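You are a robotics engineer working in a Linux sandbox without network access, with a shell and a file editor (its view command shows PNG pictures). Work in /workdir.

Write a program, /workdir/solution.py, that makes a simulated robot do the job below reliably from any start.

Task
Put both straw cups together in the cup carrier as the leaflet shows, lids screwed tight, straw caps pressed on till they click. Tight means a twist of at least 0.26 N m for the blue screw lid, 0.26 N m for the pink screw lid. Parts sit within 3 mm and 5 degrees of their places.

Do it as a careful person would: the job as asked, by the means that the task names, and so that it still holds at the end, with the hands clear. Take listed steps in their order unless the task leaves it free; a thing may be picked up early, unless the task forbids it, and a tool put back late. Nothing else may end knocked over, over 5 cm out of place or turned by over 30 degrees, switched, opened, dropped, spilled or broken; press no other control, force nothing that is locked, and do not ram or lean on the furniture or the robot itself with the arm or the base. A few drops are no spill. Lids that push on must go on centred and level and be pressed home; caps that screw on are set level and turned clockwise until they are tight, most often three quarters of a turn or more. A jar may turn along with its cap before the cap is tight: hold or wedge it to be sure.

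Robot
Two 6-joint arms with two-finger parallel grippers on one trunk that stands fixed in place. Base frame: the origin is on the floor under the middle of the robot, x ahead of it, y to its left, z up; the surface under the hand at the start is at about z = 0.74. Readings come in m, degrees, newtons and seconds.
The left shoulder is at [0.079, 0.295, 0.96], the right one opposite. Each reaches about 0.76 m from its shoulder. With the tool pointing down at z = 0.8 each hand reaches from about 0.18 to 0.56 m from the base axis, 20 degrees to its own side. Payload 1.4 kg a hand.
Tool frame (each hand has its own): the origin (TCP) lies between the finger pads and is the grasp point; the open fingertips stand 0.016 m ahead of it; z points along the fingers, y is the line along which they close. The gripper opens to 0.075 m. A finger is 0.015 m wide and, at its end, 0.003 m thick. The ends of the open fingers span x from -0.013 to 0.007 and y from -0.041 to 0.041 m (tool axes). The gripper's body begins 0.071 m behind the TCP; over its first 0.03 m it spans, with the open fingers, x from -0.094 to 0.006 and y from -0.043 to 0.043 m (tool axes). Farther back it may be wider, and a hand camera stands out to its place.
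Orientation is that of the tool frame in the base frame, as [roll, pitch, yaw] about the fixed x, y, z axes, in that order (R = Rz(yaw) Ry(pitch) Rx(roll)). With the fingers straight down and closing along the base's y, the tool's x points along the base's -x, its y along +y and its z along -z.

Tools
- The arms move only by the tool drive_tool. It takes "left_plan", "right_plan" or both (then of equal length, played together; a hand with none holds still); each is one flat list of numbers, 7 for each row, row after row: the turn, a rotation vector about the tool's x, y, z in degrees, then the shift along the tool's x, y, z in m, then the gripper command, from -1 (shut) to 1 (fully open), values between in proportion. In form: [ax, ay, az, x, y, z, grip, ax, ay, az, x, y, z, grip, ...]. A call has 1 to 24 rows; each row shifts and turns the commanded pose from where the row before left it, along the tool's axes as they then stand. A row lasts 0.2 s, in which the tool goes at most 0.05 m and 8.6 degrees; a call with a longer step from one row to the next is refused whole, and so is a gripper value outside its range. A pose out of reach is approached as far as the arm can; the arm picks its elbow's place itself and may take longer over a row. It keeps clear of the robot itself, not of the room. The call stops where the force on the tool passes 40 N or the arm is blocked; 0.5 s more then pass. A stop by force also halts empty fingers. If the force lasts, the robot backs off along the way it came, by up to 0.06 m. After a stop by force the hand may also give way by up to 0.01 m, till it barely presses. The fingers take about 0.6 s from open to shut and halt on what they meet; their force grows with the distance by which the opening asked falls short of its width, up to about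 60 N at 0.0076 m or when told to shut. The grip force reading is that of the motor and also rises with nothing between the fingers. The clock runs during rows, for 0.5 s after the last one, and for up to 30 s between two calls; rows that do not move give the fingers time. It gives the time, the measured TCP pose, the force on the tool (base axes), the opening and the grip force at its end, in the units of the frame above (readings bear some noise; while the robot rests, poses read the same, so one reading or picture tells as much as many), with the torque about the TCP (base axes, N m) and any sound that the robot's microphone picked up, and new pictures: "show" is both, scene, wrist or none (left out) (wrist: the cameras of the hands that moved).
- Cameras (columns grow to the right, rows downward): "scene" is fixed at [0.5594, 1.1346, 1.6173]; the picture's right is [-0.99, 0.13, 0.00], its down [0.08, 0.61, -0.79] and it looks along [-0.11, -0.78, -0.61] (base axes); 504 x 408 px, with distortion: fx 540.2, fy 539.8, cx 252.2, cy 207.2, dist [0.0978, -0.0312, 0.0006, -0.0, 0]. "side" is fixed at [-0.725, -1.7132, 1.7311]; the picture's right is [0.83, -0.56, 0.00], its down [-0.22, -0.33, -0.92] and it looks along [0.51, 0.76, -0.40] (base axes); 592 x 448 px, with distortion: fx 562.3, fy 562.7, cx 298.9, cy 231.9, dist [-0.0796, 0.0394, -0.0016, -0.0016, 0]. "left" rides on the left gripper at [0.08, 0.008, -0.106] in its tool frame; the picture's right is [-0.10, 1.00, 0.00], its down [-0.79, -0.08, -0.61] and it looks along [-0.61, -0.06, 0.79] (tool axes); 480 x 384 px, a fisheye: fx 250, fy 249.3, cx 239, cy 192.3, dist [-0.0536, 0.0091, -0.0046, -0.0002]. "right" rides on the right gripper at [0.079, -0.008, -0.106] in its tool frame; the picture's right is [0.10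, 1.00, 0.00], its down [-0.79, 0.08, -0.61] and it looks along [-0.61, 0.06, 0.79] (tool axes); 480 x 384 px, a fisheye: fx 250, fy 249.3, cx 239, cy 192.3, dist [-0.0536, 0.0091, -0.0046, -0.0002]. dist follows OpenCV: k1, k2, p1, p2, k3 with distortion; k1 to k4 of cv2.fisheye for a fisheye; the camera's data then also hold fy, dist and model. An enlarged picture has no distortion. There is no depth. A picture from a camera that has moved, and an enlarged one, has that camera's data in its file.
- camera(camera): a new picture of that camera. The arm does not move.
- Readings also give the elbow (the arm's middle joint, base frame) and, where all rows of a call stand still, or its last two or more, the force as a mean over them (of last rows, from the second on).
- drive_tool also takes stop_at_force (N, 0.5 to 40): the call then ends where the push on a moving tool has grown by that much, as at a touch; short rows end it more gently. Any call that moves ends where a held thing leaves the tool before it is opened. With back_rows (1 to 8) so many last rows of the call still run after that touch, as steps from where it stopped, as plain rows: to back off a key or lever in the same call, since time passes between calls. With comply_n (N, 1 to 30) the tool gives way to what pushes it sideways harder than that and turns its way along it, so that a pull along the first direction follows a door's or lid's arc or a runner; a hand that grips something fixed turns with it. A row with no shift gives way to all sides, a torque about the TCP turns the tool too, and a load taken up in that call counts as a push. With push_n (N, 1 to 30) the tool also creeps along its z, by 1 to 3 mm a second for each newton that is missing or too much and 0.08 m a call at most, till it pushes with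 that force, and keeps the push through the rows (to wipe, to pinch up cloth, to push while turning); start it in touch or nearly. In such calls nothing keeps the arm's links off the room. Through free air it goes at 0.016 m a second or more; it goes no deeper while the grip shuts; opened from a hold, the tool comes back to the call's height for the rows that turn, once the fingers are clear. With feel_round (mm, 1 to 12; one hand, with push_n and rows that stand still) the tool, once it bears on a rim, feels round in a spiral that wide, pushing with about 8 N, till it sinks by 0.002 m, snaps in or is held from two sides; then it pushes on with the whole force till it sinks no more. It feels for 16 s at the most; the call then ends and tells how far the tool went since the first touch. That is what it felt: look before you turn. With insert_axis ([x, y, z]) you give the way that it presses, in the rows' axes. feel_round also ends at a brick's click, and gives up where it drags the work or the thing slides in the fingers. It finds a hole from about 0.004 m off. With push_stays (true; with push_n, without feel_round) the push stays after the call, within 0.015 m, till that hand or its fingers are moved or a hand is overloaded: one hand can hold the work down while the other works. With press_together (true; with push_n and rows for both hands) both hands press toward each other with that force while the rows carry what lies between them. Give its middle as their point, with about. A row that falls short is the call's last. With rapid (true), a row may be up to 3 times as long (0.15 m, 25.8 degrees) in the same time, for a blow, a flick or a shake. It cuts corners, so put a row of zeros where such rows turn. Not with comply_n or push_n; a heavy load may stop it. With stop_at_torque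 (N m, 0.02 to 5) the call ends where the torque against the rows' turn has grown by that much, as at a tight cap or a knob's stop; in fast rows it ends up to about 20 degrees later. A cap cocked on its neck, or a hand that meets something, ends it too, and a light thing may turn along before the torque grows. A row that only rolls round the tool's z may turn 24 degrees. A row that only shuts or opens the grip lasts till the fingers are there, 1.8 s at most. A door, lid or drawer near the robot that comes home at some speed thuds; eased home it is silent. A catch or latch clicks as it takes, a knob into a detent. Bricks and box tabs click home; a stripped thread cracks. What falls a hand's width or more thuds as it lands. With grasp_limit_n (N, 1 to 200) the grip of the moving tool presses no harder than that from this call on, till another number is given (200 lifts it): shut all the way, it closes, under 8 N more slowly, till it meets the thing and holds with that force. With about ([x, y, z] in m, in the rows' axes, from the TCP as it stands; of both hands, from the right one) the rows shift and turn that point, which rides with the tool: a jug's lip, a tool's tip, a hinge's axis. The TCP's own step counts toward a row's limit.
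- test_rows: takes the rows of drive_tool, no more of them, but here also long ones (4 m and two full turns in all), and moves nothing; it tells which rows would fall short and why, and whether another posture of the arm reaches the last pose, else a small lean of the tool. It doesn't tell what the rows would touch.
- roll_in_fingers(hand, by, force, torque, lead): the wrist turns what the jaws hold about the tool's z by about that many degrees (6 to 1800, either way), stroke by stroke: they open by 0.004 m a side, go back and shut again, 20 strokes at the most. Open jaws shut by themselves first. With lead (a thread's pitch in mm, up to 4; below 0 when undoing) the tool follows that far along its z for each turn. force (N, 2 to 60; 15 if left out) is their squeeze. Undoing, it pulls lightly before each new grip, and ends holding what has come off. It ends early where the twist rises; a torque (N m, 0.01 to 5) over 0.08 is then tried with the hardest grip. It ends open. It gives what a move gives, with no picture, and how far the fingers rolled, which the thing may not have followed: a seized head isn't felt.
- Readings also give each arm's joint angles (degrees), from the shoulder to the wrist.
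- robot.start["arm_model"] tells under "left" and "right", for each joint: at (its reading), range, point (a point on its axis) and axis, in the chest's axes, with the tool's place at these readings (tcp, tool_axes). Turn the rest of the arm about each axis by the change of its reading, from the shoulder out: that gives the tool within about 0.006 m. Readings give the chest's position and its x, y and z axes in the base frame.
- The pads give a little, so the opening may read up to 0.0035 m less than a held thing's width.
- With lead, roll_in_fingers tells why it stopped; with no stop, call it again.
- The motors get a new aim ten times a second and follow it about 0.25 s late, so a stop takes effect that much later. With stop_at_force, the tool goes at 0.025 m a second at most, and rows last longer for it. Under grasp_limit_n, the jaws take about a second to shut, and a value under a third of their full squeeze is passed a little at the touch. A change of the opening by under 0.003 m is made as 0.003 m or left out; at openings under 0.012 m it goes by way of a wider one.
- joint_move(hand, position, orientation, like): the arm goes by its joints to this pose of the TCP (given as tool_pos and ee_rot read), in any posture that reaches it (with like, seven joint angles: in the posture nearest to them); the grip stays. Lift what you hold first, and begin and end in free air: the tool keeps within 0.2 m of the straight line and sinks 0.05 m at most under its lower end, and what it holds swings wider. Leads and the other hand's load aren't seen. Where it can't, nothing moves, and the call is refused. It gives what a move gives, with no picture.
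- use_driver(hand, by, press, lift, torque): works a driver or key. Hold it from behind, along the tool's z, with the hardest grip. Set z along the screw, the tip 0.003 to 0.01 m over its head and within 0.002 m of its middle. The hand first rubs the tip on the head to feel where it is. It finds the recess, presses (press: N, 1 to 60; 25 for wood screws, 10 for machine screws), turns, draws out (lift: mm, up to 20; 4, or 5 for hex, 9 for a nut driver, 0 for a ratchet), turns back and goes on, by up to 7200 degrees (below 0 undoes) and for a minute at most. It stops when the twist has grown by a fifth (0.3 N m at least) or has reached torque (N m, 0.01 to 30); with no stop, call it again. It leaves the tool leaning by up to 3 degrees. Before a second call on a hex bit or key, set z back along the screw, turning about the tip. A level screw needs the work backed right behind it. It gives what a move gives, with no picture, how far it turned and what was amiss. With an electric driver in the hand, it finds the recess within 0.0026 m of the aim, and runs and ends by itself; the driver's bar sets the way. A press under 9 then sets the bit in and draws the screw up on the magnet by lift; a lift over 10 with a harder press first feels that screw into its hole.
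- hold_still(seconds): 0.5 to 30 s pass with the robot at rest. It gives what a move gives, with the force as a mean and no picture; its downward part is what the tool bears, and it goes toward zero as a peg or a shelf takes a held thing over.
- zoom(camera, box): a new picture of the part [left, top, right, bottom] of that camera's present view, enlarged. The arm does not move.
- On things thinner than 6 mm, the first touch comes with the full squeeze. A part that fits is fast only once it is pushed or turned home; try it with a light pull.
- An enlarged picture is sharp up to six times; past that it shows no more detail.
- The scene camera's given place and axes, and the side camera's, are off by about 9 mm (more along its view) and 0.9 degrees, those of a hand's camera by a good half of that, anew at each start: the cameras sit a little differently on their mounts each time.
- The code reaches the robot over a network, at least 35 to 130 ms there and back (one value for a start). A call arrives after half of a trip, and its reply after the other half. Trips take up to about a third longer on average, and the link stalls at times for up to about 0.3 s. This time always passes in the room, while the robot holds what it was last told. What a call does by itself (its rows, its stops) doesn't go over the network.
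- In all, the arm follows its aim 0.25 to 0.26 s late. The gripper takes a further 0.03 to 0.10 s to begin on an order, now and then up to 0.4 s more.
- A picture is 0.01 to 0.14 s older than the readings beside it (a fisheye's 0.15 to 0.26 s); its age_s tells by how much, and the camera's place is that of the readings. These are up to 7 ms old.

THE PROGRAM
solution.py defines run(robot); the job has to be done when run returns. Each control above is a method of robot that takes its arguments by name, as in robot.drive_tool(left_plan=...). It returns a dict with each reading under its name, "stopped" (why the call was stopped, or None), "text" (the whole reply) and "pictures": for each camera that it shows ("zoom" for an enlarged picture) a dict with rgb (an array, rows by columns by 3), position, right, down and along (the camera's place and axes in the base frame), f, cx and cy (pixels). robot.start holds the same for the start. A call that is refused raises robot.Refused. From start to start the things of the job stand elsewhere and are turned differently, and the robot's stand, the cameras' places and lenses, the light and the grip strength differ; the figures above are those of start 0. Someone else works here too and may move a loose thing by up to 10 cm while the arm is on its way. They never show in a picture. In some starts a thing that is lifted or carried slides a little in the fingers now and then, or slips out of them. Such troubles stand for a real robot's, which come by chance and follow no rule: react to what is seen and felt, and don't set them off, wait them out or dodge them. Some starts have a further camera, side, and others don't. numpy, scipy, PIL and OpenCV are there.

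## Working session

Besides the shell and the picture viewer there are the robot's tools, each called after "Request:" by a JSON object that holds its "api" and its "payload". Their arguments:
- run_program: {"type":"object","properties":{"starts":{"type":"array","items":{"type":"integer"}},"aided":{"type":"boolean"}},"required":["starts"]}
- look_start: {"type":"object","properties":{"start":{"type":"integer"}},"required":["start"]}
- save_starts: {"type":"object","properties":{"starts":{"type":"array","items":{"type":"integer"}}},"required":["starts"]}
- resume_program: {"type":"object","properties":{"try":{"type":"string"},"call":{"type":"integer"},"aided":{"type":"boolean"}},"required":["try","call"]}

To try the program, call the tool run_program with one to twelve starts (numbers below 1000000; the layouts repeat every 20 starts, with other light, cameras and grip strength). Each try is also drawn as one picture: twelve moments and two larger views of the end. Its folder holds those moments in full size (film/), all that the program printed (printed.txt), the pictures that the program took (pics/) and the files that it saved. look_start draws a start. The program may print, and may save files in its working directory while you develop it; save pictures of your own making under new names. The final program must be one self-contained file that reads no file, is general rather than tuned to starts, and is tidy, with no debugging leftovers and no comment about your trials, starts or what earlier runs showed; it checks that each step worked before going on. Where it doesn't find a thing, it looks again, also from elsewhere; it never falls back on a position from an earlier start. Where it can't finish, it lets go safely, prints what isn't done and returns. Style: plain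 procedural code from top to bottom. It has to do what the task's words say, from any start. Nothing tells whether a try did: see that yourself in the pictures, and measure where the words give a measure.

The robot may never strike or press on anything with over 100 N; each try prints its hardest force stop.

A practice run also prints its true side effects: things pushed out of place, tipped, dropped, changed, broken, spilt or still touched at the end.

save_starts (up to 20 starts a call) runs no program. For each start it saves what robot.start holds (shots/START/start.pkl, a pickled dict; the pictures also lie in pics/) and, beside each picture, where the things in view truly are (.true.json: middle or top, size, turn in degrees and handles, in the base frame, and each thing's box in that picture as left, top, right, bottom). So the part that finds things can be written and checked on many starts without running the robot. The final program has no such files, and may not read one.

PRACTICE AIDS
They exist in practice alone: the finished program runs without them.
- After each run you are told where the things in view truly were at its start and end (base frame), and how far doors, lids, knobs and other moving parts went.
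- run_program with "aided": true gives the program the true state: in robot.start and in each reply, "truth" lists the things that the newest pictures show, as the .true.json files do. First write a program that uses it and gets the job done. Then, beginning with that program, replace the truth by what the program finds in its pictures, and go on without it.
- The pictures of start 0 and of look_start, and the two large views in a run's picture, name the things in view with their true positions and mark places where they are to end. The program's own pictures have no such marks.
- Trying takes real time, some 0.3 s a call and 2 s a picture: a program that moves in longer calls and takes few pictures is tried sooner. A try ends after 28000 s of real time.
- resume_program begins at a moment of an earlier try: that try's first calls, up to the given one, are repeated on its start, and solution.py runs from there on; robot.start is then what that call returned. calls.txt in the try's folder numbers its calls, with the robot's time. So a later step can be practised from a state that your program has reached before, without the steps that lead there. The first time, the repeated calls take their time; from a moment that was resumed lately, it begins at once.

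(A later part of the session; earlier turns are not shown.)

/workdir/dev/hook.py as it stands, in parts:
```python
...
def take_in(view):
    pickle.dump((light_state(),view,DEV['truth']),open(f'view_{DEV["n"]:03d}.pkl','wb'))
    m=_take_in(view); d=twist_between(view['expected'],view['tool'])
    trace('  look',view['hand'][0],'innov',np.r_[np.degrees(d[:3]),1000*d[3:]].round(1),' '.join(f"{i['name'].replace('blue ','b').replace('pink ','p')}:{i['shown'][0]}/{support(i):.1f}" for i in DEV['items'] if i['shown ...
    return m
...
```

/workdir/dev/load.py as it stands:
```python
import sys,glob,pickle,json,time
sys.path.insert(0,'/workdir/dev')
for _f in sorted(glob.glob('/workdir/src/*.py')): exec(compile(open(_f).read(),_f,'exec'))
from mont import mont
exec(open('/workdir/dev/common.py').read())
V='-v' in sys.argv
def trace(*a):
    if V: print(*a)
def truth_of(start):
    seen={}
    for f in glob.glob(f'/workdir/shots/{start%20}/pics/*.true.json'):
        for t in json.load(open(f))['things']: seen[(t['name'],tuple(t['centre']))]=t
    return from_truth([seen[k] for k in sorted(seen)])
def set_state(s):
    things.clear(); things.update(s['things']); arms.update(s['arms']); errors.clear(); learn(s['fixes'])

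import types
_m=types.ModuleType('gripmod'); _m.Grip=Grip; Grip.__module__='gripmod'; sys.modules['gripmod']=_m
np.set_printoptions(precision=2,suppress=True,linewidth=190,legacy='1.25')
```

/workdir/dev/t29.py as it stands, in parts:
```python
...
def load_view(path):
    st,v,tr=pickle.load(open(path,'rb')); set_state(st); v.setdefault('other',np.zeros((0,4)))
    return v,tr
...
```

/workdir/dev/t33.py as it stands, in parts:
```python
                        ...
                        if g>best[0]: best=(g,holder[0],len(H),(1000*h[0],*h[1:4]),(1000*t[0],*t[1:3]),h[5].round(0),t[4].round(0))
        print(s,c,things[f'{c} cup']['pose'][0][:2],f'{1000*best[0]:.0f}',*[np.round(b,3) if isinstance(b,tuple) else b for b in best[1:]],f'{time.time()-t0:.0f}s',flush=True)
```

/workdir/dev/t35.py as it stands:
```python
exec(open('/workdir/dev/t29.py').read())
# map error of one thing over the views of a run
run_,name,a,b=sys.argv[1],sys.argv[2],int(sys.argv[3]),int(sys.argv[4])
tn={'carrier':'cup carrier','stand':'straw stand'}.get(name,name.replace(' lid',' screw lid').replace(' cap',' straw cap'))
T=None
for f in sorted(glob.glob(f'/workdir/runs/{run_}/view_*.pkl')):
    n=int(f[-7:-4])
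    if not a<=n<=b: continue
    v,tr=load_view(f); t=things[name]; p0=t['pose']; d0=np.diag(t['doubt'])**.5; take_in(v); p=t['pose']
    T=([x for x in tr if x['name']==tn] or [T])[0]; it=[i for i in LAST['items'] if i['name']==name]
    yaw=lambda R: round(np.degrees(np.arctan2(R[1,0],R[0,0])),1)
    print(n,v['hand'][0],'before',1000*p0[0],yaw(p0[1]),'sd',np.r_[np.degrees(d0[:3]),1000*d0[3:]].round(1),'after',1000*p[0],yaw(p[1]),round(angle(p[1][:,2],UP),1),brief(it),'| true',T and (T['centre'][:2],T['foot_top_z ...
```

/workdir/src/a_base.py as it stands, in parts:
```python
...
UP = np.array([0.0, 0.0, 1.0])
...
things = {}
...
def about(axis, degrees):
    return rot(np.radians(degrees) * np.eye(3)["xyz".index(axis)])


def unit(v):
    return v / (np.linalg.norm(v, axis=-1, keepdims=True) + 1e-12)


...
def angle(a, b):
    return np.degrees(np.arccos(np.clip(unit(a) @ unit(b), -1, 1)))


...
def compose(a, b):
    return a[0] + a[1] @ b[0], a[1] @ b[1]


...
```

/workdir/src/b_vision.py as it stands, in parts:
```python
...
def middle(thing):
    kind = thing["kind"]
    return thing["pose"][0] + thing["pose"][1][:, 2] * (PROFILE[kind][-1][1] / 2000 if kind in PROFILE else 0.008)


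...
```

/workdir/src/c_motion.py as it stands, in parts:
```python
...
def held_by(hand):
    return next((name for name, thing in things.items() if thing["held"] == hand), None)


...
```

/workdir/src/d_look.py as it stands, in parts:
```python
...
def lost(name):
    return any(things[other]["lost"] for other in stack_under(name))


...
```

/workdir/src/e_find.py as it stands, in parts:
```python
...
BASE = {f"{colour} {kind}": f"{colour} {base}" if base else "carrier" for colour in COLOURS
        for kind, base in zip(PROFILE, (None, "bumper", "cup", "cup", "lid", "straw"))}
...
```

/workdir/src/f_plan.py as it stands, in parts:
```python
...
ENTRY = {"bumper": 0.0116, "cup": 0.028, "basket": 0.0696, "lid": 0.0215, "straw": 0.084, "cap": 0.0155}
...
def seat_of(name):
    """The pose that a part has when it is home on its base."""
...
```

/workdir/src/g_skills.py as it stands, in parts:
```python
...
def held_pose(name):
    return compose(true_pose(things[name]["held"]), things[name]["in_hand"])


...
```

```bash
cd /workdir; sed -n '/^\[212 232s\] STATE blue basket True/,/plan pink basket/p' runs/019_start40/printed.txt | cut -c1-200 | head -50; grep -c MISSING runs/019_start4?/printed.txt; grep -oh "MISSING.*" runs/019_start4?/printed.txt | cut -c1-100 | sort | uniq -c | sort -rn | head -40
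```

```text
[212 232s] STATE blue basket True
        truth fruit basket [0.431, -0.094] z0.773 yaw -135 t0 | fruit basket [0.548, -0.292] z0.74 yaw -79 t0
[215 236s]   look l innov [ 0.1  0.   0.   0.1 -0.  -1. ] stand:94/0.7 blid:72/0.8 MISSING {'blue straw': 81, 'pink straw': 79}
[215 236s]    cand pink basket None [0.76 0.1  0.76] [-0.95 -0.32  0.06] 0.13 [30]
[218 238s]   look l innov [-0.1  0.1  0.1 -0.4 -0.7 -0. ] stand:106/0.7 blid:105/0.8 MISSING {'blue straw': 80, 'pink straw': 79}
[221 240s]   look l innov [ 0.2 -0.1  0.4  0.9  1.5 -0.3] carrier:122/0.7 stand:106/0.7 bbumper:58/0.5 bcup:33/0.4 bbasket:37/0.9 blid:106/0.8 bcap:25/1.0 pcap:64/0.5 MISSING {'blue straw': 81, 'pink 
[221 240s]    cand pink basket None [ 0.38 -0.05  0.76] [ 0.99 -0.16  0.06] 0.25 [15]
[221 240s]    cand pink basket None [ 0.4  -0.06  0.74] [0. 0. 1.] 0.19 [23]
[221 240s]    cand pink basket None [ 0.39 -0.09  0.76] [0.73 0.68 0.06] 0.18 [59]
[221 240s]    cand pink basket None [ 0.45 -0.06  0.76] [-1.   -0.06  0.06] 0.1 [11]
[224 244s]   look l innov [-0.1  0.3  0.6  0.   2.9  1.1] carrier:44/1.0 stand:190/0.6 bbumper:30/0.5 bcup:20/0.5 bbasket:26/0.9 MISSING {'blue straw': 101, 'pink straw': 119}
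[224 244s]    cand pink basket None [ 0.45 -0.05  0.74] [0. 0. 1.] 0.15 [38]
[224 244s]    cand pink basket None [0.76 0.07 0.76] [-0.98  0.16  0.06] 0.1 [8]
[224 244s]    cand pink basket None [0.66 0.08 0.76] [ 1.   -0.01  0.06] 0.08 [11]
[227 248s]   look l innov [-0.  -0.1 -0.1  1.5 -0.9 -1.1] blid:203/0.7 
[230 252s]   look l innov [ 0.1 -0.2  0.1 -0.4 -0.2  0.6] carrier:301/0.9 stand:108/0.9 bbumper:77/0.4 bcup:41/0.5 bbasket:44/1.0 bstraw:11/0.0 pbumper:59/0.6 pcup:111/0.8 plid:106/0.8 pstraw:23/0.0 M
[230 252s]    cand pink cap None [0.42 0.   0.75] [-0.21  0.98 -0.  ] 0.54 [83]
[230 252s]    cand pink basket None [ 0.44 -0.14  0.76] [ 0.42 -0.91  0.06] 0.31 [24]
[230 252s]    cand pink basket None [ 0.45 -0.14  0.74] [-0.  0.  1.] 0.25 [13]
[230 252s]    cand pink cap None [0.41 0.01 0.75] [0.97 0.23 0.  ] 0.3 [60]
[230 252s]    cand pink cap None [0.41 0.01 0.75] [0.98 0.18 0.  ] 0.29 [60]
[230 252s]    cand pink cap None [0.43 0.01 0.75] [-0.69  0.72 -0.  ] 0.28 [83]
[230 252s]    cand pink cap None [0.43 0.02 0.75] [-0.64 -0.77  0.  ] 0.23 [82]
[230 252s]    cand pink cap None [0.41 0.03 0.75] [ 0.21 -0.98  0.  ] 0.23 [118]
[230 252s]    cand pink basket None [ 0.48 -0.23  0.76] [-0.32  0.95  0.06] 0.13 [6]
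[233 257s]   look l innov [-0.1 -0.1 -0.1 -0.2 -0.4  1.1] blid:110/0.9 
[236 260s]   look l innov [ 0.2 -0.2  0.2  0.3  1.9  0.9] carrier:159/0.7 stand:106/0.8 bbumper:37/0.3 bcup:11/0.4 blid:44/1.0 bcap:42/1.0 pcap:34/0.7 MISSING {'blue straw': 80, 'pink straw': 83}
[236 260s]    cand pink basket None [ 0.39 -0.    0.74] [0. 0. 1.] 0.24 [90]
[236 260s]    cand pink basket None [ 0.37 -0.1   0.76] [0.47 0.88 0.06] 0.23 [57]
[239 264s]   look l innov [-0.3 -0.2  0.1  1.4 -1.9 -0.7] carrier:189/0.9 stand:76/0.8 bbumper:28/0.5 bcup:23/0.3 bbasket:27/1.0 bcap:26/1.0 pbumper:54/0.6 pcup:108/0.8 plid:11/1.0 pcap:42/0.5 MISSING
[239 264s]    cand pink basket None [ 0.44 -0.12  0.76] [-0.98  0.17  0.06] 0.27 [15]
[242 268s]   look l innov [-0.3  0.   0.4 -1.1  1.   0.8] stand:97/0.5 blid:38/1.0 bstraw:11/0.0 bcap:42/0.8 MISSING {'pink straw': 30}
[246 274s]   look r innov [-0.1 -0.1  0.4  0.2  1.4  0. ] stand:106/0.8 MISSING {'blue straw': 80, 'pink straw': 81}
[246 274s]    cand pink basket None [ 0.55 -0.3   0.74] [-0.  0.  1.] 0.3 [210]
[246 274s]    cand pink basket None [ 0.52 -0.29  0.76] [ 0.97 -0.22  0.06] 0.26 [128]
[249 278s]   look r innov [ 0.2 -0.3 -0.1  2.6 -0.1 -1.6] carrier:133/1.0 stand:87/0.9 bbumper:55/0.6 bcup:44/0.4 bbasket:81/1.0 blid:113/0.9 bstraw:21/0.0 pbumper:33/0.6 pcup:19/0.8 plid:70/0.7 pcap:
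[249 278s]    cand pink basket None [ 0.55 -0.3   0.74] [-0. -0.  1.] 0.56 [147]
[249 278s]    cand pink basket None [ 0.63 -0.3   0.76] [-1.   -0.05  0.06] 0.36 [161]
[249 278s]    cand pink basket None [ 0.54 -0.3   0.76] [ 1.   -0.07  0.06] 0.32 [105]
[249 278s]    cand pink basket None [ 0.57 -0.3   0.82] [ 0.  0. -1.] 0.3 [106]
[249 278s]    cand pink basket None [ 0.43 -0.03  0.76] [0.86 0.51 0.06] 0.15 [31]
[249 278s]    cand pink basket None [0.51 0.03 0.76] [-0.35 -0.93  0.06] 0.15 [7]
[249 278s]    cand pink basket None [0.51 0.03 0.76] [-0.58 -0.81  0.06] 0.15 [7]
[252 280s]   look r innov [ 0.2  0.1  0.4 -0.7  3.2  0.2] carrier:39/1.0 stand:106/0.9 bbumper:20/0.6 MISSING {'blue straw': 81, 'pink straw': 83}
[252 280s]    cand pink basket None [ 0.54 -0.3   0.74] [-0. -0.  1.] 0.78 [294]
[252 280s]    cand pink basket None [ 0.53 -0.3   0.76] [0.99 0.13 0.06] 0.38 [206]
[252 280s]    cand pink basket None [ 0.62 -0.28  0.76] [-0.97 -0.25  0.06] 0.28 [282]
[252 280s] plan pink basket 0.0 Grip(hand='right', height=0.075, tilt=10, skew=0) 0 None
runs/019_start40/printed.txt:54
runs/019_start45/printed.txt:5
      2 MISSING {'pink straw': 30}
      2 MISSING {'pink straw': 25}
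      2 MISSING {'blue straw': 80, 'pink straw': 81}
      2 MISSING {'blue straw': 77}
      2 MISSING {'blue straw': 77, 'pink straw': 79}
      1 MISSING {'pink straw': 83}
      1 MISSING {'pink straw': 79}
      1 MISSING {'pink straw': 71}
      1 MISSING {'pink straw': 55}
      1 MISSING {'pink cup': 49, 'blue cup': 92}
      1 MISSING {'pink cap': 118}
      1 MISSING {'pink basket': 82}
      1 MISSING {'pink basket': 33}
      1 MISSING {'pink basket': 31}
      1 MISSING {'pink basket': 27}
      1 MISSING {'pink basket': 168}
      1 MISSING {'pink basket': 146}
      1 MISSING {'carrier': 288, 'stand': 90, 'blue bumper': 58, 'pink bumper': 128, 'pink cap': 38, 'blue c
      1 MISSING {'carrier': 224}
      1 MISSING {'blue straw': 81, 'pink straw': 83}
      1 MISSING {'blue straw': 81, 'pink straw': 82}
      1 MISSING {'blue straw': 81, 'pink straw': 79}
      1 MISSING {'blue straw': 81, 'pink straw': 44}
      1 MISSING {'blue straw': 81, 'pink straw': 27}
      1 MISSING {'blue straw': 81, 'pink bumper': 24, 'pink straw': 82}
      1 MISSING {'blue straw': 80, 'pink straw': 84}
      1 MISSING {'blue straw': 80, 'pink straw': 83}
      1 MISSING {'blue straw': 80, 'pink straw': 79}
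      1 MISSING {'blue straw': 79, 'pink straw': 82}
      1 MISSING {'blue straw': 79, 'pink bumper': 27, 'pink straw': 83, 'pink cup': 31}
      1 MISSING {'blue straw': 78, 'pink straw': 81}
      1 MISSING {'blue straw': 77, 'pink straw': 82}
      1 MISSING {'blue straw': 73}
      1 MISSING {'blue straw': 65}
      1 MISSING {'blue straw': 64}
      1 MISSING {'blue straw': 57, 'pink straw': 80}
      1 MISSING {'blue straw': 53}
      1 MISSING {'blue straw': 51}
      1 MISSING {'blue straw': 49}
      1 MISSING {'blue straw': 47}
```

```bash
cd /workdir; python3 dev/t35.py 019_start40 'blue cup' 283 357 | tr -s ' ' | cut -c1-170; python3 dev/t29.py 019_start40 311b 306z
```

```text
283 r before [431.67 -96.69 748.41] -0.0 sd [0. 0. 0. 1.5 1.5 0.3] after [431.6 -96.71 748.53] -0.0 0.0 bcup:42/0.5 | true ([0.431, -0.095], 0.749, -139.0, 0)
287 l before [431.61 -96.71 748.51] -0.0 sd [0. 0. 0. 0.4 0.3 0.3] after [431.61 -96.71 748.51] -0.0 0.0 | true ([0.431, -0.095], 0.749, -139.0, 0)
289 l before [431.61 -96.71 748.51] -0.0 sd [0. 0. 0. 0.4 0.3 0.3] after [431.61 -96.71 748.51] -0.0 0.0 | true ([0.431, -0.095], 0.749, -139.0, 0)
295 l before [431.61 -96.71 748.51] -0.0 sd [0. 0. 0. 0.4 0.3 0.3] after [431.61 -96.71 748.51] -0.0 0.0 | true ([0.431, -0.095], 0.749, -139.0, 0)
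298 l before [431.61 -96.71 748.51] -0.0 sd [0. 0. 0. 0.4 0.3 0.3] after [431.74 -97.17 748.75] -0.0 0.0 bcup:157/0.6 | true ([0.431, -0.095], 0.749, -139.0, 0)
302 l before [431.74 -97.17 748.75] -0.0 sd [0. 0. 0. 0.2 0.2 0.3] after [431.66 -97.09 748.75] -0.0 0.0 bcup:151/0.7 | true ([0.431, -0.095], 0.749, -139.0, 0)
306 l before [431.66 -97.09 748.75] -0.0 sd [0. 0. 0. 0.7 0.7 0.3] after [433.55 -99.35 749.03] -0.0 0.0 bcup:118/0.7 | true ([0.431, -0.095], 0.749, -139.0, 0)
311 l before [433.55 -99.35 749.03] -0.0 sd [0. 0. 0. 1.5 1.5 0.3] after [ 436.39 -101.54 749.08] -0.0 0.0 bcup:105/0.4 | true ([0.432, -0.096], 0.749, -139.0, 0)
315 r before [ 436.39 -101.54 749.08] -0.0 sd [0. 0. 0. 0.3 0.3 0.3] after [ 435.96 -101.12 749.16] 0.1 0.0 | true ([0.432, -0.096], 0.749, -139.0, 0)
318 r before [ 435.96 -101.12 749.16] 0.1 sd [0. 0. 0. 0.3 0.3 0.3] after [ 436.1 -100.59 749.23] 0.1 0.0 | true ([0.432, -0.096], 0.749, -139.0, 0)
322 r before [ 436.1 -100.59 749.23] 0.1 sd [0. 0. 0. 1.5 1.5 0.3] after [432.57 -98.76 749.28] 0.1 0.0 bcup:126/0.3 | true ([0.432, -0.097], 0.784, -139.0, 0)
325 r before [432.57 -98.76 749.28] 0.1 sd [0. 0. 0. 0.4 0.3 0.3] after [432.63 -99.43 749.13] 0.1 0.0 | true ([0.435, -0.098], 0.778, -64.0, 1)
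331 r before [432.63 -99.43 749.13] 0.1 sd [0. 0. 0. 0.4 0.3 0.3] after [433.01 -99.34 749.18] 0.0 0.0 | true ([0.435, -0.098], 0.777, -64.0, 1)
337 r before [433.01 -99.34 749.18] 0.0 sd [0. 0. 0. 0.4 0.3 0.3] after [432.56 -98.43 749.12] 0.0 0.0 | true ([0.431, -0.095], 0.762, -65.0, 2)
341 r before [432.56 -98.43 749.12] 0.0 sd [0. 0. 0. 0.4 0.3 0.3] after [432.8 -97.95 749.13] 0.0 0.0 | true ([0.433, -0.095], 0.768, -64.0, 1)
346 r before [432.8 -97.95 749.13] 0.0 sd [0. 0. 0. 0.4 0.3 0.3] after [433.45 -97.68 749.13] 0.1 0.0 | true ([0.432, -0.096], 0.769, -64.0, 1)
352 r before [433.45 -97.68 749.13] 0.1 sd [0. 0. 0. 0.8 0.7 0.3] after [434.88 -96.49 749.3 ] 0.1 0.0 bcup:89/0.5 | true ([0.431, -0.097], 0.756, -64.0, 2)
357 r before [434.88 -96.49 749.3 ] 0.1 sd [0. 0. 0. 1.5 1.5 0.3] after [ 431.91 -100.11 749.29] 0.1 0.0 bcup:77/0.5 | true ([0.43, -0.097], 0.749, -64.0, 0)
311b 0.25s carrier:146/0.9 stand:106/0.9 bbumper:101/0.5 bcup:105/0.4 blid:215/0.8 pbumper:22/0.6 pcup:19/0.5 pbasket:54/1.0 plid:105/0.9 {'blue straw': 79, 'pink straw': 82}
306z 0.24s carrier:136/0.8 stand:106/0.9 bbumper:66/0.5 bcup:118/0.7 blid:168/0.6 pbumper:24/0.5 pcup:21/0.6 pbasket:52/1.0 plid:105/0.8 {'blue straw': 81, 'pink straw': 82}
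```

View /workdir/v/s.jpg

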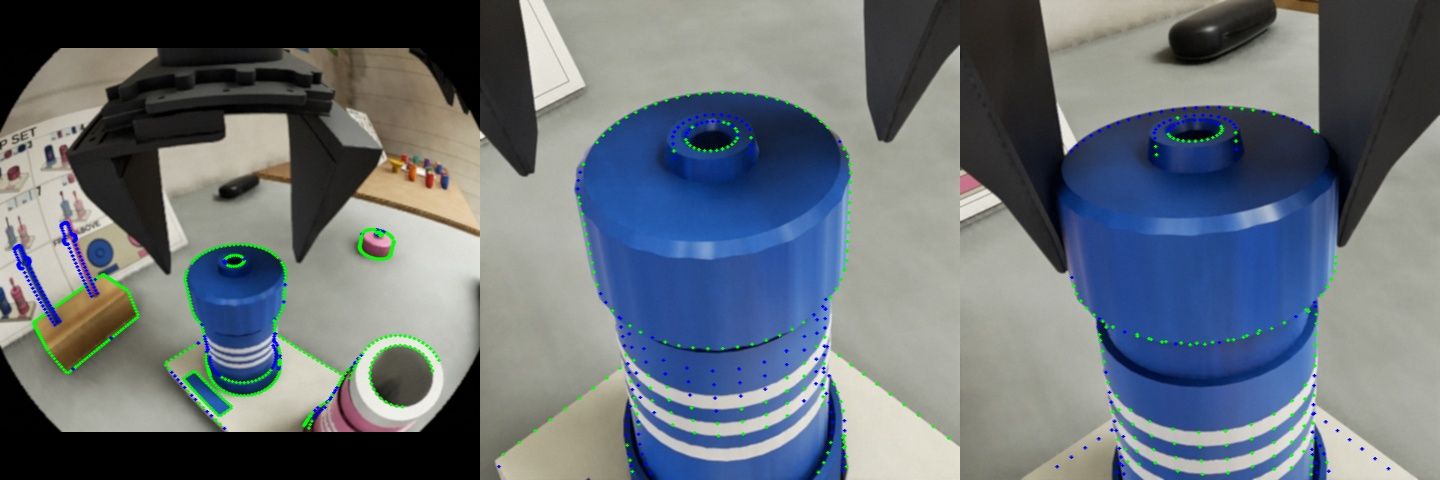

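```bash
cd /workdir; cat > dev/t36.py <<'E'
exec(open('/workdir/dev/t29.py').read())
# replay: error of (held part - base) against the truth, in views near the mouth
def tname(n): return {'carrier':'cup carrier','stand':'straw stand'}.get(n,'fruit basket' if 'basket' in n else n.replace(' lid',' screw lid').replace(' cap',' straw cap'))
def true_of(tr,n,near):
    c=[np.array(t['centre']) for t in tr if t['name']==tname(n)]
    return min(c,key=lambda x:np.linalg.norm(x-near)) if c else None
for a in sys.argv:
    if '=' in a: exec(a)
E={}; miss=0; tot=0; t0=time.time()
for run_ in [a for a in sys.argv[1:] if a[0]=='0']:
    for f in sorted(glob.glob(f'/workdir/runs/{run_}/view_*.pkl')):
        n=int(f[-7:-4])
        if run_=='019_start40' and (137<=n<=142 or 320<n<355): continue
        v,tr=load_view(f); h=held_by(v['hand'])
        if not h or things[h]['on'] or np.linalg.norm((held_pose(h)[0]-seat_of(h)[0])[:2])>.03 or lost(BASE[h]): continue
        m=take_in(v); b=BASE[h]; tot+=1; miss+=b not in v['seen']
        A,B=true_of(tr,h,middle(things[h])),true_of(tr,b,middle(things[b]))
        if A is None or B is None: continue
        e=1000*((middle(dict(things[h],pose=held_pose(h)))-middle(things[b]))-(A-B))
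        if b=='carrier':
            T=[t for t in tr if t['name']=='cup carrier'][0]; e=1000*((middle(dict(things[h],pose=held_pose(h)))-middle(things[b]))@things[b]['pose'][1]-(A-B)@about('z',T['yaw']))
        z=1000*(held_pose(h)[0]-seat_of(h)[0])[2]-1000*ENTRY[things[h]['kind']]
        E.setdefault(things[h]['kind']+(' in' if z<-1 else ''),[]).append(e)
        if '-p' in sys.argv or np.linalg.norm(e)>3.5: print(run_,n,h,round(z,1),e.round(1),m)
for k,e in E.items(): e=np.array(e); print(f'{k:10s}',len(e),'xy rms',np.sqrt((e[:,:2]**2).sum(1).mean()).round(2),'max',np.hypot(*e[:,:2].T).max().round(1),'z mean',e[:,2].mean().round(1),'sd',e[:,2].std().round(1))
e=np.vstack(list(E.values())); print('all xy',np.sqrt((e[:,:2]**2).sum(1).mean()).round(2),'z',np.sqrt((e[:,2]**2).mean()).round(2),'base unseen',miss,'of',tot,f'{time.time()-t0:.0f}s')
E
python3 dev/t36.py 019_start40 019_start45
```

```text
019_start40 64 pink bumper 15.8 [ 4.4 -0.7  2.4] {'carrier': 224}
019_start40 306 blue lid -3.1 [-1.8  0.8  3.4] {'blue straw': 81, 'pink straw': 82}
019_start45 258 blue lid 17.2 [-2.5 -2.6  1.7] {'blue cup': 150}
bumper     12 xy rms 1.39 max 4.4 z mean -0.2 sd 1.2
bumper in  4 xy rms 0.96 max 1.6 z mean -0.7 sd 0.6
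cup        14 xy rms 1.26 max 1.7 z mean -1.0 sd 0.5
cup in     6 xy rms 1.74 max 2.3 z mean 0.0 sd 1.2
basket     15 xy rms 1.85 max 3.3 z mean 0.3 sd 0.6
basket in  9 xy rms 1.88 max 3.0 z mean 0.2 sd 0.3
lid        5 xy rms 1.71 max 3.6 z mean 1.3 sd 0.4
lid in     2 xy rms 1.41 max 2.0 z mean 2.8 sd 0.6
all xy 1.59 z 1.09 base unseen 2 of 67 15s
```

```bash
cd /workdir; python3 - <<'P'
s=open('dev/t36.py').read()
s=s.replace("        z=1000*(held","""        f=unit((middle(things[b])-compose(v['tool'],v['mount'])[0])*[1,1,0]) if b!='carrier' else np.array([1.,0,0]); e=np.array([e@f,e@np.cross(UP,f),e[2]])
        z=1000*(held""")
s=s.replace("'xy rms'","'mean',e.mean(0).round(1),'sd',e.std(0).round(1),'xy rms'").replace(",'z mean',e[:,2].mean().round(1),'sd',e[:,2].std().round(1)","")
s=s.replace("e.round(1),m)","e.round(1),round(angle(held_pose(h)[1][:,2],UP),1),[t['tilt'] for t in tr if np.allclose(t['centre'],A)],m if b in m else '')")
open('dev/t36.py','w').write(s)
P
python3 dev/t36.py 019_start40 019_start45 -p | grep -v bumper | cut -c5-
```

```text
start40 106 blue cup 13.5 [ 1.2  0.3 -1.5] 0.3 [1] 
start40 111 blue cup 3.5 [ 1.2  0.6 -0.5] 0.0 [1] 
start40 114 blue cup 2.2 [ 1.4  0.8 -0.8] 0.5 [1] 
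start40 117 blue cup -4.4 [1.7 0.2 0.6] 1.3 [2] 
start40 147 pink cup 0.5 [ 1.6  0.6 -1.5] 1.1 [2] 
start40 153 pink cup 8.7 [ 0.8  0.6 -1.3] 1.3 [0] 
start40 158 pink cup -1.3 [ 0.8 -0.  -1.3] 0.4 [1] 
start40 163 pink cup 9.0 [ 1.5  0.7 -2. ] 0.3 [1] 
start40 171 pink cup -4.6 [ 2.3 -0.4 -0.7] 1.6 [2] 
start40 190 blue basket 18.7 [ 1.1 -0.4  0.2] 0.9 [1] 
start40 196 blue basket 2.0 [ 1.9 -1.   0.5] 1.6 [2] 
start40 201 blue basket 6.2 [ 1.7 -1.1 -0.3] 0.8 [1] 
start40 204 blue basket -5.7 [ 3.  -0.6  0.8] 2.3 [2] 
start40 207 blue basket -16.4 [ 1.9 -2.2  0.1] 0.6 [0] 
start40 267 pink basket 13.0 [ 0.4 -0.7 -0.5] 0.7 [1] 
start40 272 pink basket 2.0 [ 1.1 -0.5  0.5] 0.5 [1] 
start40 275 pink basket -4.6 [ 0.5 -0.3 -0.1] 1.5 [2] 
start40 278 pink basket -16.5 [ 0.4 -0.2 -0. ] 0.2 [1] 
start40 298 blue lid 12.8 [-0.  -0.4  1.3] 0.9 [1] 
start40 302 blue lid 7.1 [-0.2 -0.9  0.6] 0.3 [0] 
start40 306 blue lid -3.1 [-1.8 -0.7  3.4] 0.7 [1] 
start45 83 blue cup 9.1 [ 1.3  0.6 -0.9] 0.8 [1] 
start45 90 blue cup 4.6 [ 1.1 -0.1 -1.4] 0.7 [0] 
start45 95 blue cup 2.1 [ 1.5 -0.  -0.9] 0.7 [1] 
start45 99 blue cup -3.5 [ 1.7  0.2 -0.5] 0.7 [1] 
start45 104 blue cup 17.2 [ 1.  -0.2 -0.8] 0.4 [0] 
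start45 111 blue cup 3.7 [ 0.8 -0.1 -1.3] 0.2 [1] 
start45 114 blue cup 4.4 [ 1.1  0.1 -0.6] 0.3 [1] 
start45 118 blue cup -4.3 [ 1.7 -0.5 -0.3] 1.2 [2] 
start45 140 pink cup 18.2 [0.  0.6 0.2] 0.5 [0] 
start45 145 pink cup 1.6 [ 0.7  0.4 -0.4] 0.4 [1] 
start45 149 pink cup -4.5 [ 1.7 -0.5  2.5] 1.0 [2] 
start45 168 blue basket 15.0 [ 1.9 -1.3  0.5] 0.4 [1] 
start45 174 blue basket 3.5 [ 1.4 -1.3  0. ] 0.5 [0] 
start45 177 blue basket 3.3 [ 3.  -1.4  0.8] 0.6 [1] 
start45 181 blue basket 4.8 [ 1.6 -0.8  0.3] 0.5 [1] 
start45 185 blue basket -2.5 [ 1.6 -0.4 -0. ] 1.0 [1] 
start45 188 blue basket 14.1 [ 2.1 -0.7 -0.5] 1.3 [1] 
start45 193 blue basket 1.2 [ 1.6 -0.5 -0.3] 0.2 [0] 
start45 198 blue basket 7.3 [ 1.5 -1.2 -0.2] 0.5 [0] 
start45 203 blue basket 6.6 [ 1.2 -1.1  0.1] 0.5 [0] 
start45 207 blue basket -7.2 [ 1.6 -0.1  0.2] 1.2 [2] 
start45 210 blue basket -21.5 [ 2.2 -1.1  0. ] 0.5 [1] 
start45 228 pink basket 16.0 [0.4 0.6 1.5] 0.8 [0] 
start45 234 pink basket 2.1 [ 0.8 -0.1  1.6] 0.2 [1] 
start45 237 pink basket -5.2 [0.3 1.  0.3] 1.7 [2] 
start45 240 pink basket -15.2 [0.6 1.  0.3] 0.2 [1] 
start45 258 blue lid 17.2 [-3.4  1.2  1.7] 0.5 [1] {'blue cup': 150}
start45 263 blue lid 1.7 [-0.7 -0.4  1.2] 0.3 [1] 
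start45 268 blue lid 2.0 [-0.4  0.3  1.5] 1.9 [2] 
start45 271 blue lid -5.3 [-0.   0.3  2.1] 2.6 [3] 
       14 mean [ 1.1  0.4 -1. ] sd [0.4 0.3 0.5] xy rms 1.26 max 1.7
in     6 mean [ 1.6 -0.2  0. ] sd [0.4 0.3 1.2] xy rms 1.74 max 2.3
et     15 mean [ 1.5 -0.8  0.3] sd [0.6 0.5 0.6] xy rms 1.85 max 3.3
et in  9 mean [ 1.3 -0.3  0.2] sd [0.9 0.9 0.3] xy rms 1.88 max 3.0
       5 mean [-0.9 -0.   1.3] sd [1.2 0.7 0.4] xy rms 1.71 max 3.6
in     2 mean [-0.9 -0.2  2.8] sd [0.9 0.5 0.6] xy rms 1.41 max 2.0
xy 1.59 z 1.09 base unseen 2 of 67 15s
```

```bash
cd /workdir; wc -l src/*.py; cat src/a_base.py
```

```text
  221 src/a_base.py
  410 src/b_vision.py
  290 src/c_motion.py
  168 src/d_look.py
  243 src/e_find.py
  161 src/f_plan.py
  365 src/g_skills.py
   90 src/h_job.py
 1948 total
"""Put two straw cups together in their carrier.

The hand cameras find the parts by fitting their known outlines. The same fit tells where
each hand truly is, so the arms' errors are learnt on the way. Lengths are in metres (shape
tables in millimetres), angles in degrees unless a rotation vector holds them.
"""
from collections import namedtuple
from contextlib import suppress
from itertools import combinations, product

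import cv2
import numpy as np
from scipy.linalg import block_diag
from scipy.spatial.distance import cdist
from scipy.spatial.transform import Rotation

TABLE = 0.74
UP = np.array([0.0, 0.0, 1.0])
HANDS = ("left", "right")
COLOURS = ("blue", "pink")

things = {}
arms = {}
errors = {}
heard = []


class Trouble(Exception):
    """A step did not work out."""


# ---------------------------------------------------------------- geometry

def rot(vector):
    return cv2.Rodrigues(np.asarray(vector, float))[0]


def rotvec(R):
    return Rotation.from_matrix(R).as_rotvec()


def about(axis, degrees):
    return rot(np.radians(degrees) * np.eye(3)["xyz".index(axis)])


def unit(v):
    return v / (np.linalg.norm(v, axis=-1, keepdims=True) + 1e-12)


def skew(v):
    return np.array([[0, -v[2], v[1]], [v[2], 0, -v[0]], [-v[1], v[0], 0]])


def angle(a, b):
    return np.degrees(np.arccos(np.clip(unit(a) @ unit(b), -1, 1)))


def swing(a, b):
    """The shortest turn that takes direction a to direction b."""
    return rot(unit(np.cross(a, b)) * np.radians(angle(a, b)))


def compose(a, b):
    return a[0] + a[1] @ b[0], a[1] @ b[1]


def inverse(a):
    return -a[1].T @ a[0], a[1].T


def shifted(pose, by):
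    return pose[0] + by, pose[1]


def twisted(pose, twist):
    return pose[0] + twist[3:], rot(twist[:3]) @ pose[1]


def twist_between(a, b):
    return np.r_[rotvec(b[1] @ a[1].T), b[0] - a[0]]


# ---------------------------------------------------------------- the arms' kinematics

SIDE = {"left": 1, "right": -1}
FINGERS_DOWN = np.diag([-1.0, 1.0, -1.0])
WRIST_TO_TCP = np.array([-0.044, 0.0, -0.1663])
JOINT_LOW = np.array([-140.0, -88, 2, -88, -88, -118])
JOINT_HIGH = np.array([140.0, 118, 175, 88, 88, 118])


def arm_base(hand):
    return np.array([0.06, 0.3 * SIDE[hand], 0.96])


def chain(hand, q):
    """A point on each joint's axis, the axes, and the tool's pose."""
    base = arm_base(hand)
    R1 = about("z", q[0])
    shoulder = base + 0.02 * R1[:, 0]
    elbow = shoulder + 0.264 * (R1 @ about("y", q[1]))[:, 2]
    forearm_end = elbow + R1 @ about("y", q[1] + q[2] - 90) @ [0.245, 0, 0.06]
    R4 = R1 @ about("y", q[1] + q[2] + q[3] - 180)
    wrist = forearm_end - 0.074 * R4[:, 2]
    R6 = R4 @ about("x", q[4]) @ about("z", q[5])
    points = np.array([base, shoulder, elbow, forearm_end, wrist, wrist])
    axes = np.array([UP, R1[:, 1], R1[:, 1], R1[:, 1], R4[:, 0], R6[:, 2]])
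    return points, axes, (wrist + R6 @ WRIST_TO_TCP, R6 @ FINGERS_DOWN)


def tool_at(hand, q):
    return chain(hand, q)[2]


def jacobian(hand, q):
    points, axes, (tcp, _) = chain(hand, q)
    return np.vstack([axes.T, np.cross(axes, tcp - points).T])


def joints_for(hand, pose):
    """The joint angles for a tool pose; out of reach, the elbow's is beyond its range."""
    G = pose[1] @ FINGERS_DOWN
    w = pose[0] - G @ WRIST_TO_TCP - arm_base(hand)
    turn = np.degrees(np.arctan2(w[1], w[0]))
    M = about("z", -turn) @ G
    pitch = np.arctan2(M[0, 2], M[2, 2])
    lean, roll = -np.arcsin(np.clip(M[1, 2], -1, 1)), np.arctan2(M[1, 0], M[1, 1])
    out, up = np.hypot(w[0], w[1]) - 0.02 + 0.074 * np.sin(pitch), w[2] + 0.074 * np.cos(pitch)
    span, upper, fore = np.hypot(out, up), 0.264, np.hypot(0.245, 0.06)
    bend = np.arccos(np.clip((span ** 2 - upper ** 2 - fore ** 2) / (2 * upper * fore), -1, 1))
    lift = np.arctan2(out, up) - np.arctan2(fore * np.sin(bend), upper + fore * np.cos(bend))
    lift, bend, pitch, lean, roll = np.degrees([lift, bend, pitch, lean, roll])
    elbow = bend + 13.76
    q = np.array([turn, lift, elbow, pitch - lift - elbow + 180, lean, roll])
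    if span > upper + fore:
        q[2] = 1 - 1000 * (span - upper - fore)
    return q


def joint_room(q):
    """Degrees to the nearest joint limit; a nearly straight elbow counts as one."""
    return min((q - JOINT_LOW).min(), (JOINT_HIGH - q).min(), (q[2] - 24) / 2)


# ---------------------------------------------------------------- where the hands truly are
# The true pose differs from the read one by a twist. That twist is a Gaussian process over
# the postures: offsets and slow drifts of the joints, their play, and errors of the mounts.

JOINT_OFFSET = np.radians([1.0, 1.0, 1.2, 2.0, 2.0, 3.0])
JOINT_DRIFT = np.radians([0.3, 0.4, 0.4, 0.5, 0.5, 0.5])
JOINT_PLAY = np.radians([0.15, 0.12, 0.12, 0.2, 0.2, 0.25])
MOUNT_ERROR = np.r_[np.radians([0.7, 0.7, 0.7]), 0.003, 0.003, 0.003]
TOOL_ERROR = np.r_[np.radians([0.7, 0.7, 0.7]), 0.001, 0.001, 0.001]
LOOSE_ERROR = np.r_[np.radians([0.3, 0.3, 0.3]), 0.001, 0.001, 0.001]
MAP_ERROR = np.r_[0, 0, np.radians(3), 0.02, 0.02, 0.005]


def posture(hand, q):
    """What the error process needs to know about a posture."""
    tcp, R = tool_at(hand, q)

    def lever(point):
        return np.block([[np.eye(3), np.zeros((3, 3))], [-skew(tcp - point), np.eye(3)]])

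    J = jacobian(hand, q)
    fixed = np.hstack([J * JOINT_OFFSET, lever(arm_base(hand)) * MOUNT_ERROR,
                       np.kron(np.eye(2), R) * TOOL_ERROR])
    return dict(hand=hand, q=q, J=J, fixed=fixed, map=lever([0.45, 0, TABLE]) * MAP_ERROR,
                travel=arms[hand]["travel"] + abs(q - arms[hand]["q"]))


def covariance(rows, columns):
    def stack(postures, key):
        return np.array([p[key] for p in postures])

    def outer(key, weight=None):
        a, b = stack(rows, key), stack(columns, key)
        if weight is None:
            return np.einsum("aik,bjk->aibj", a, b)
        return np.einsum("aik,abk,bjk->aibj", a, weight, b)

    apart = stack(rows, "q")[:, None] - stack(columns, "q")
    near = np.exp(-0.5 * ((apart / 45) ** 2).sum(2))
    moved = abs(stack(rows, "travel")[:, None] - stack(columns, "travel"))
    joints = near[..., None] * JOINT_DRIFT ** 2 + np.exp(-moved / 6) * JOINT_PLAY ** 2
    own = outer("fixed") + outer("J", joints) + np.einsum("ab,ij->aibj", near, np.diag(LOOSE_ERROR ** 2))
    same = stack(rows, "hand")[:, None] == stack(columns, "hand")
    return (own * same[:, None, :, None] + outer("map")).reshape(6 * len(rows), -1)


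def learn(fixes):
    """Take in fixes: postures with the information on their twist, and that times the twist (evidence)."""
    own = [[fix for fix in errors.get("fixes", []) + fixes if fix["hand"] == hand] for hand in HANDS]
    fixes = [fix for series in own for fix in series[:6] + series[6:][-34:]]
    known = block_diag(*[fix["information"] for fix in fixes])
    gain = np.linalg.inv(np.eye(len(known)) + known @ covariance(fixes, fixes))
    errors.update(fixes=fixes, weights=gain @ np.concatenate([fix["evidence"] for fix in fixes]), certainty=gain @ known)


def errors_at(postures):
    """The expected twists from the read poses to the true ones, and their covariance."""
    prior = covariance(postures, postures)
    if not errors:
        return np.zeros((len(postures), 6)), prior
    link = covariance(postures, errors["fixes"])
    return (link @ errors["weights"]).reshape(-1, 6), prior - link @ errors["certainty"] @ link.T


def true_pose(hand, q=None):
    q = arms[hand]["q"] if q is None else q
    return twisted(tool_at(hand, q), errors_at([posture(hand, q)])[0][0])


def true_joints(hand, pose):
    """The joint readings at which the tool truly has this pose."""
    q = joints_for(hand, pose)
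    for _ in range(2):
        q = joints_for(hand, twisted(pose, -errors_at([posture(hand, q)])[0][0]))
    return q
```

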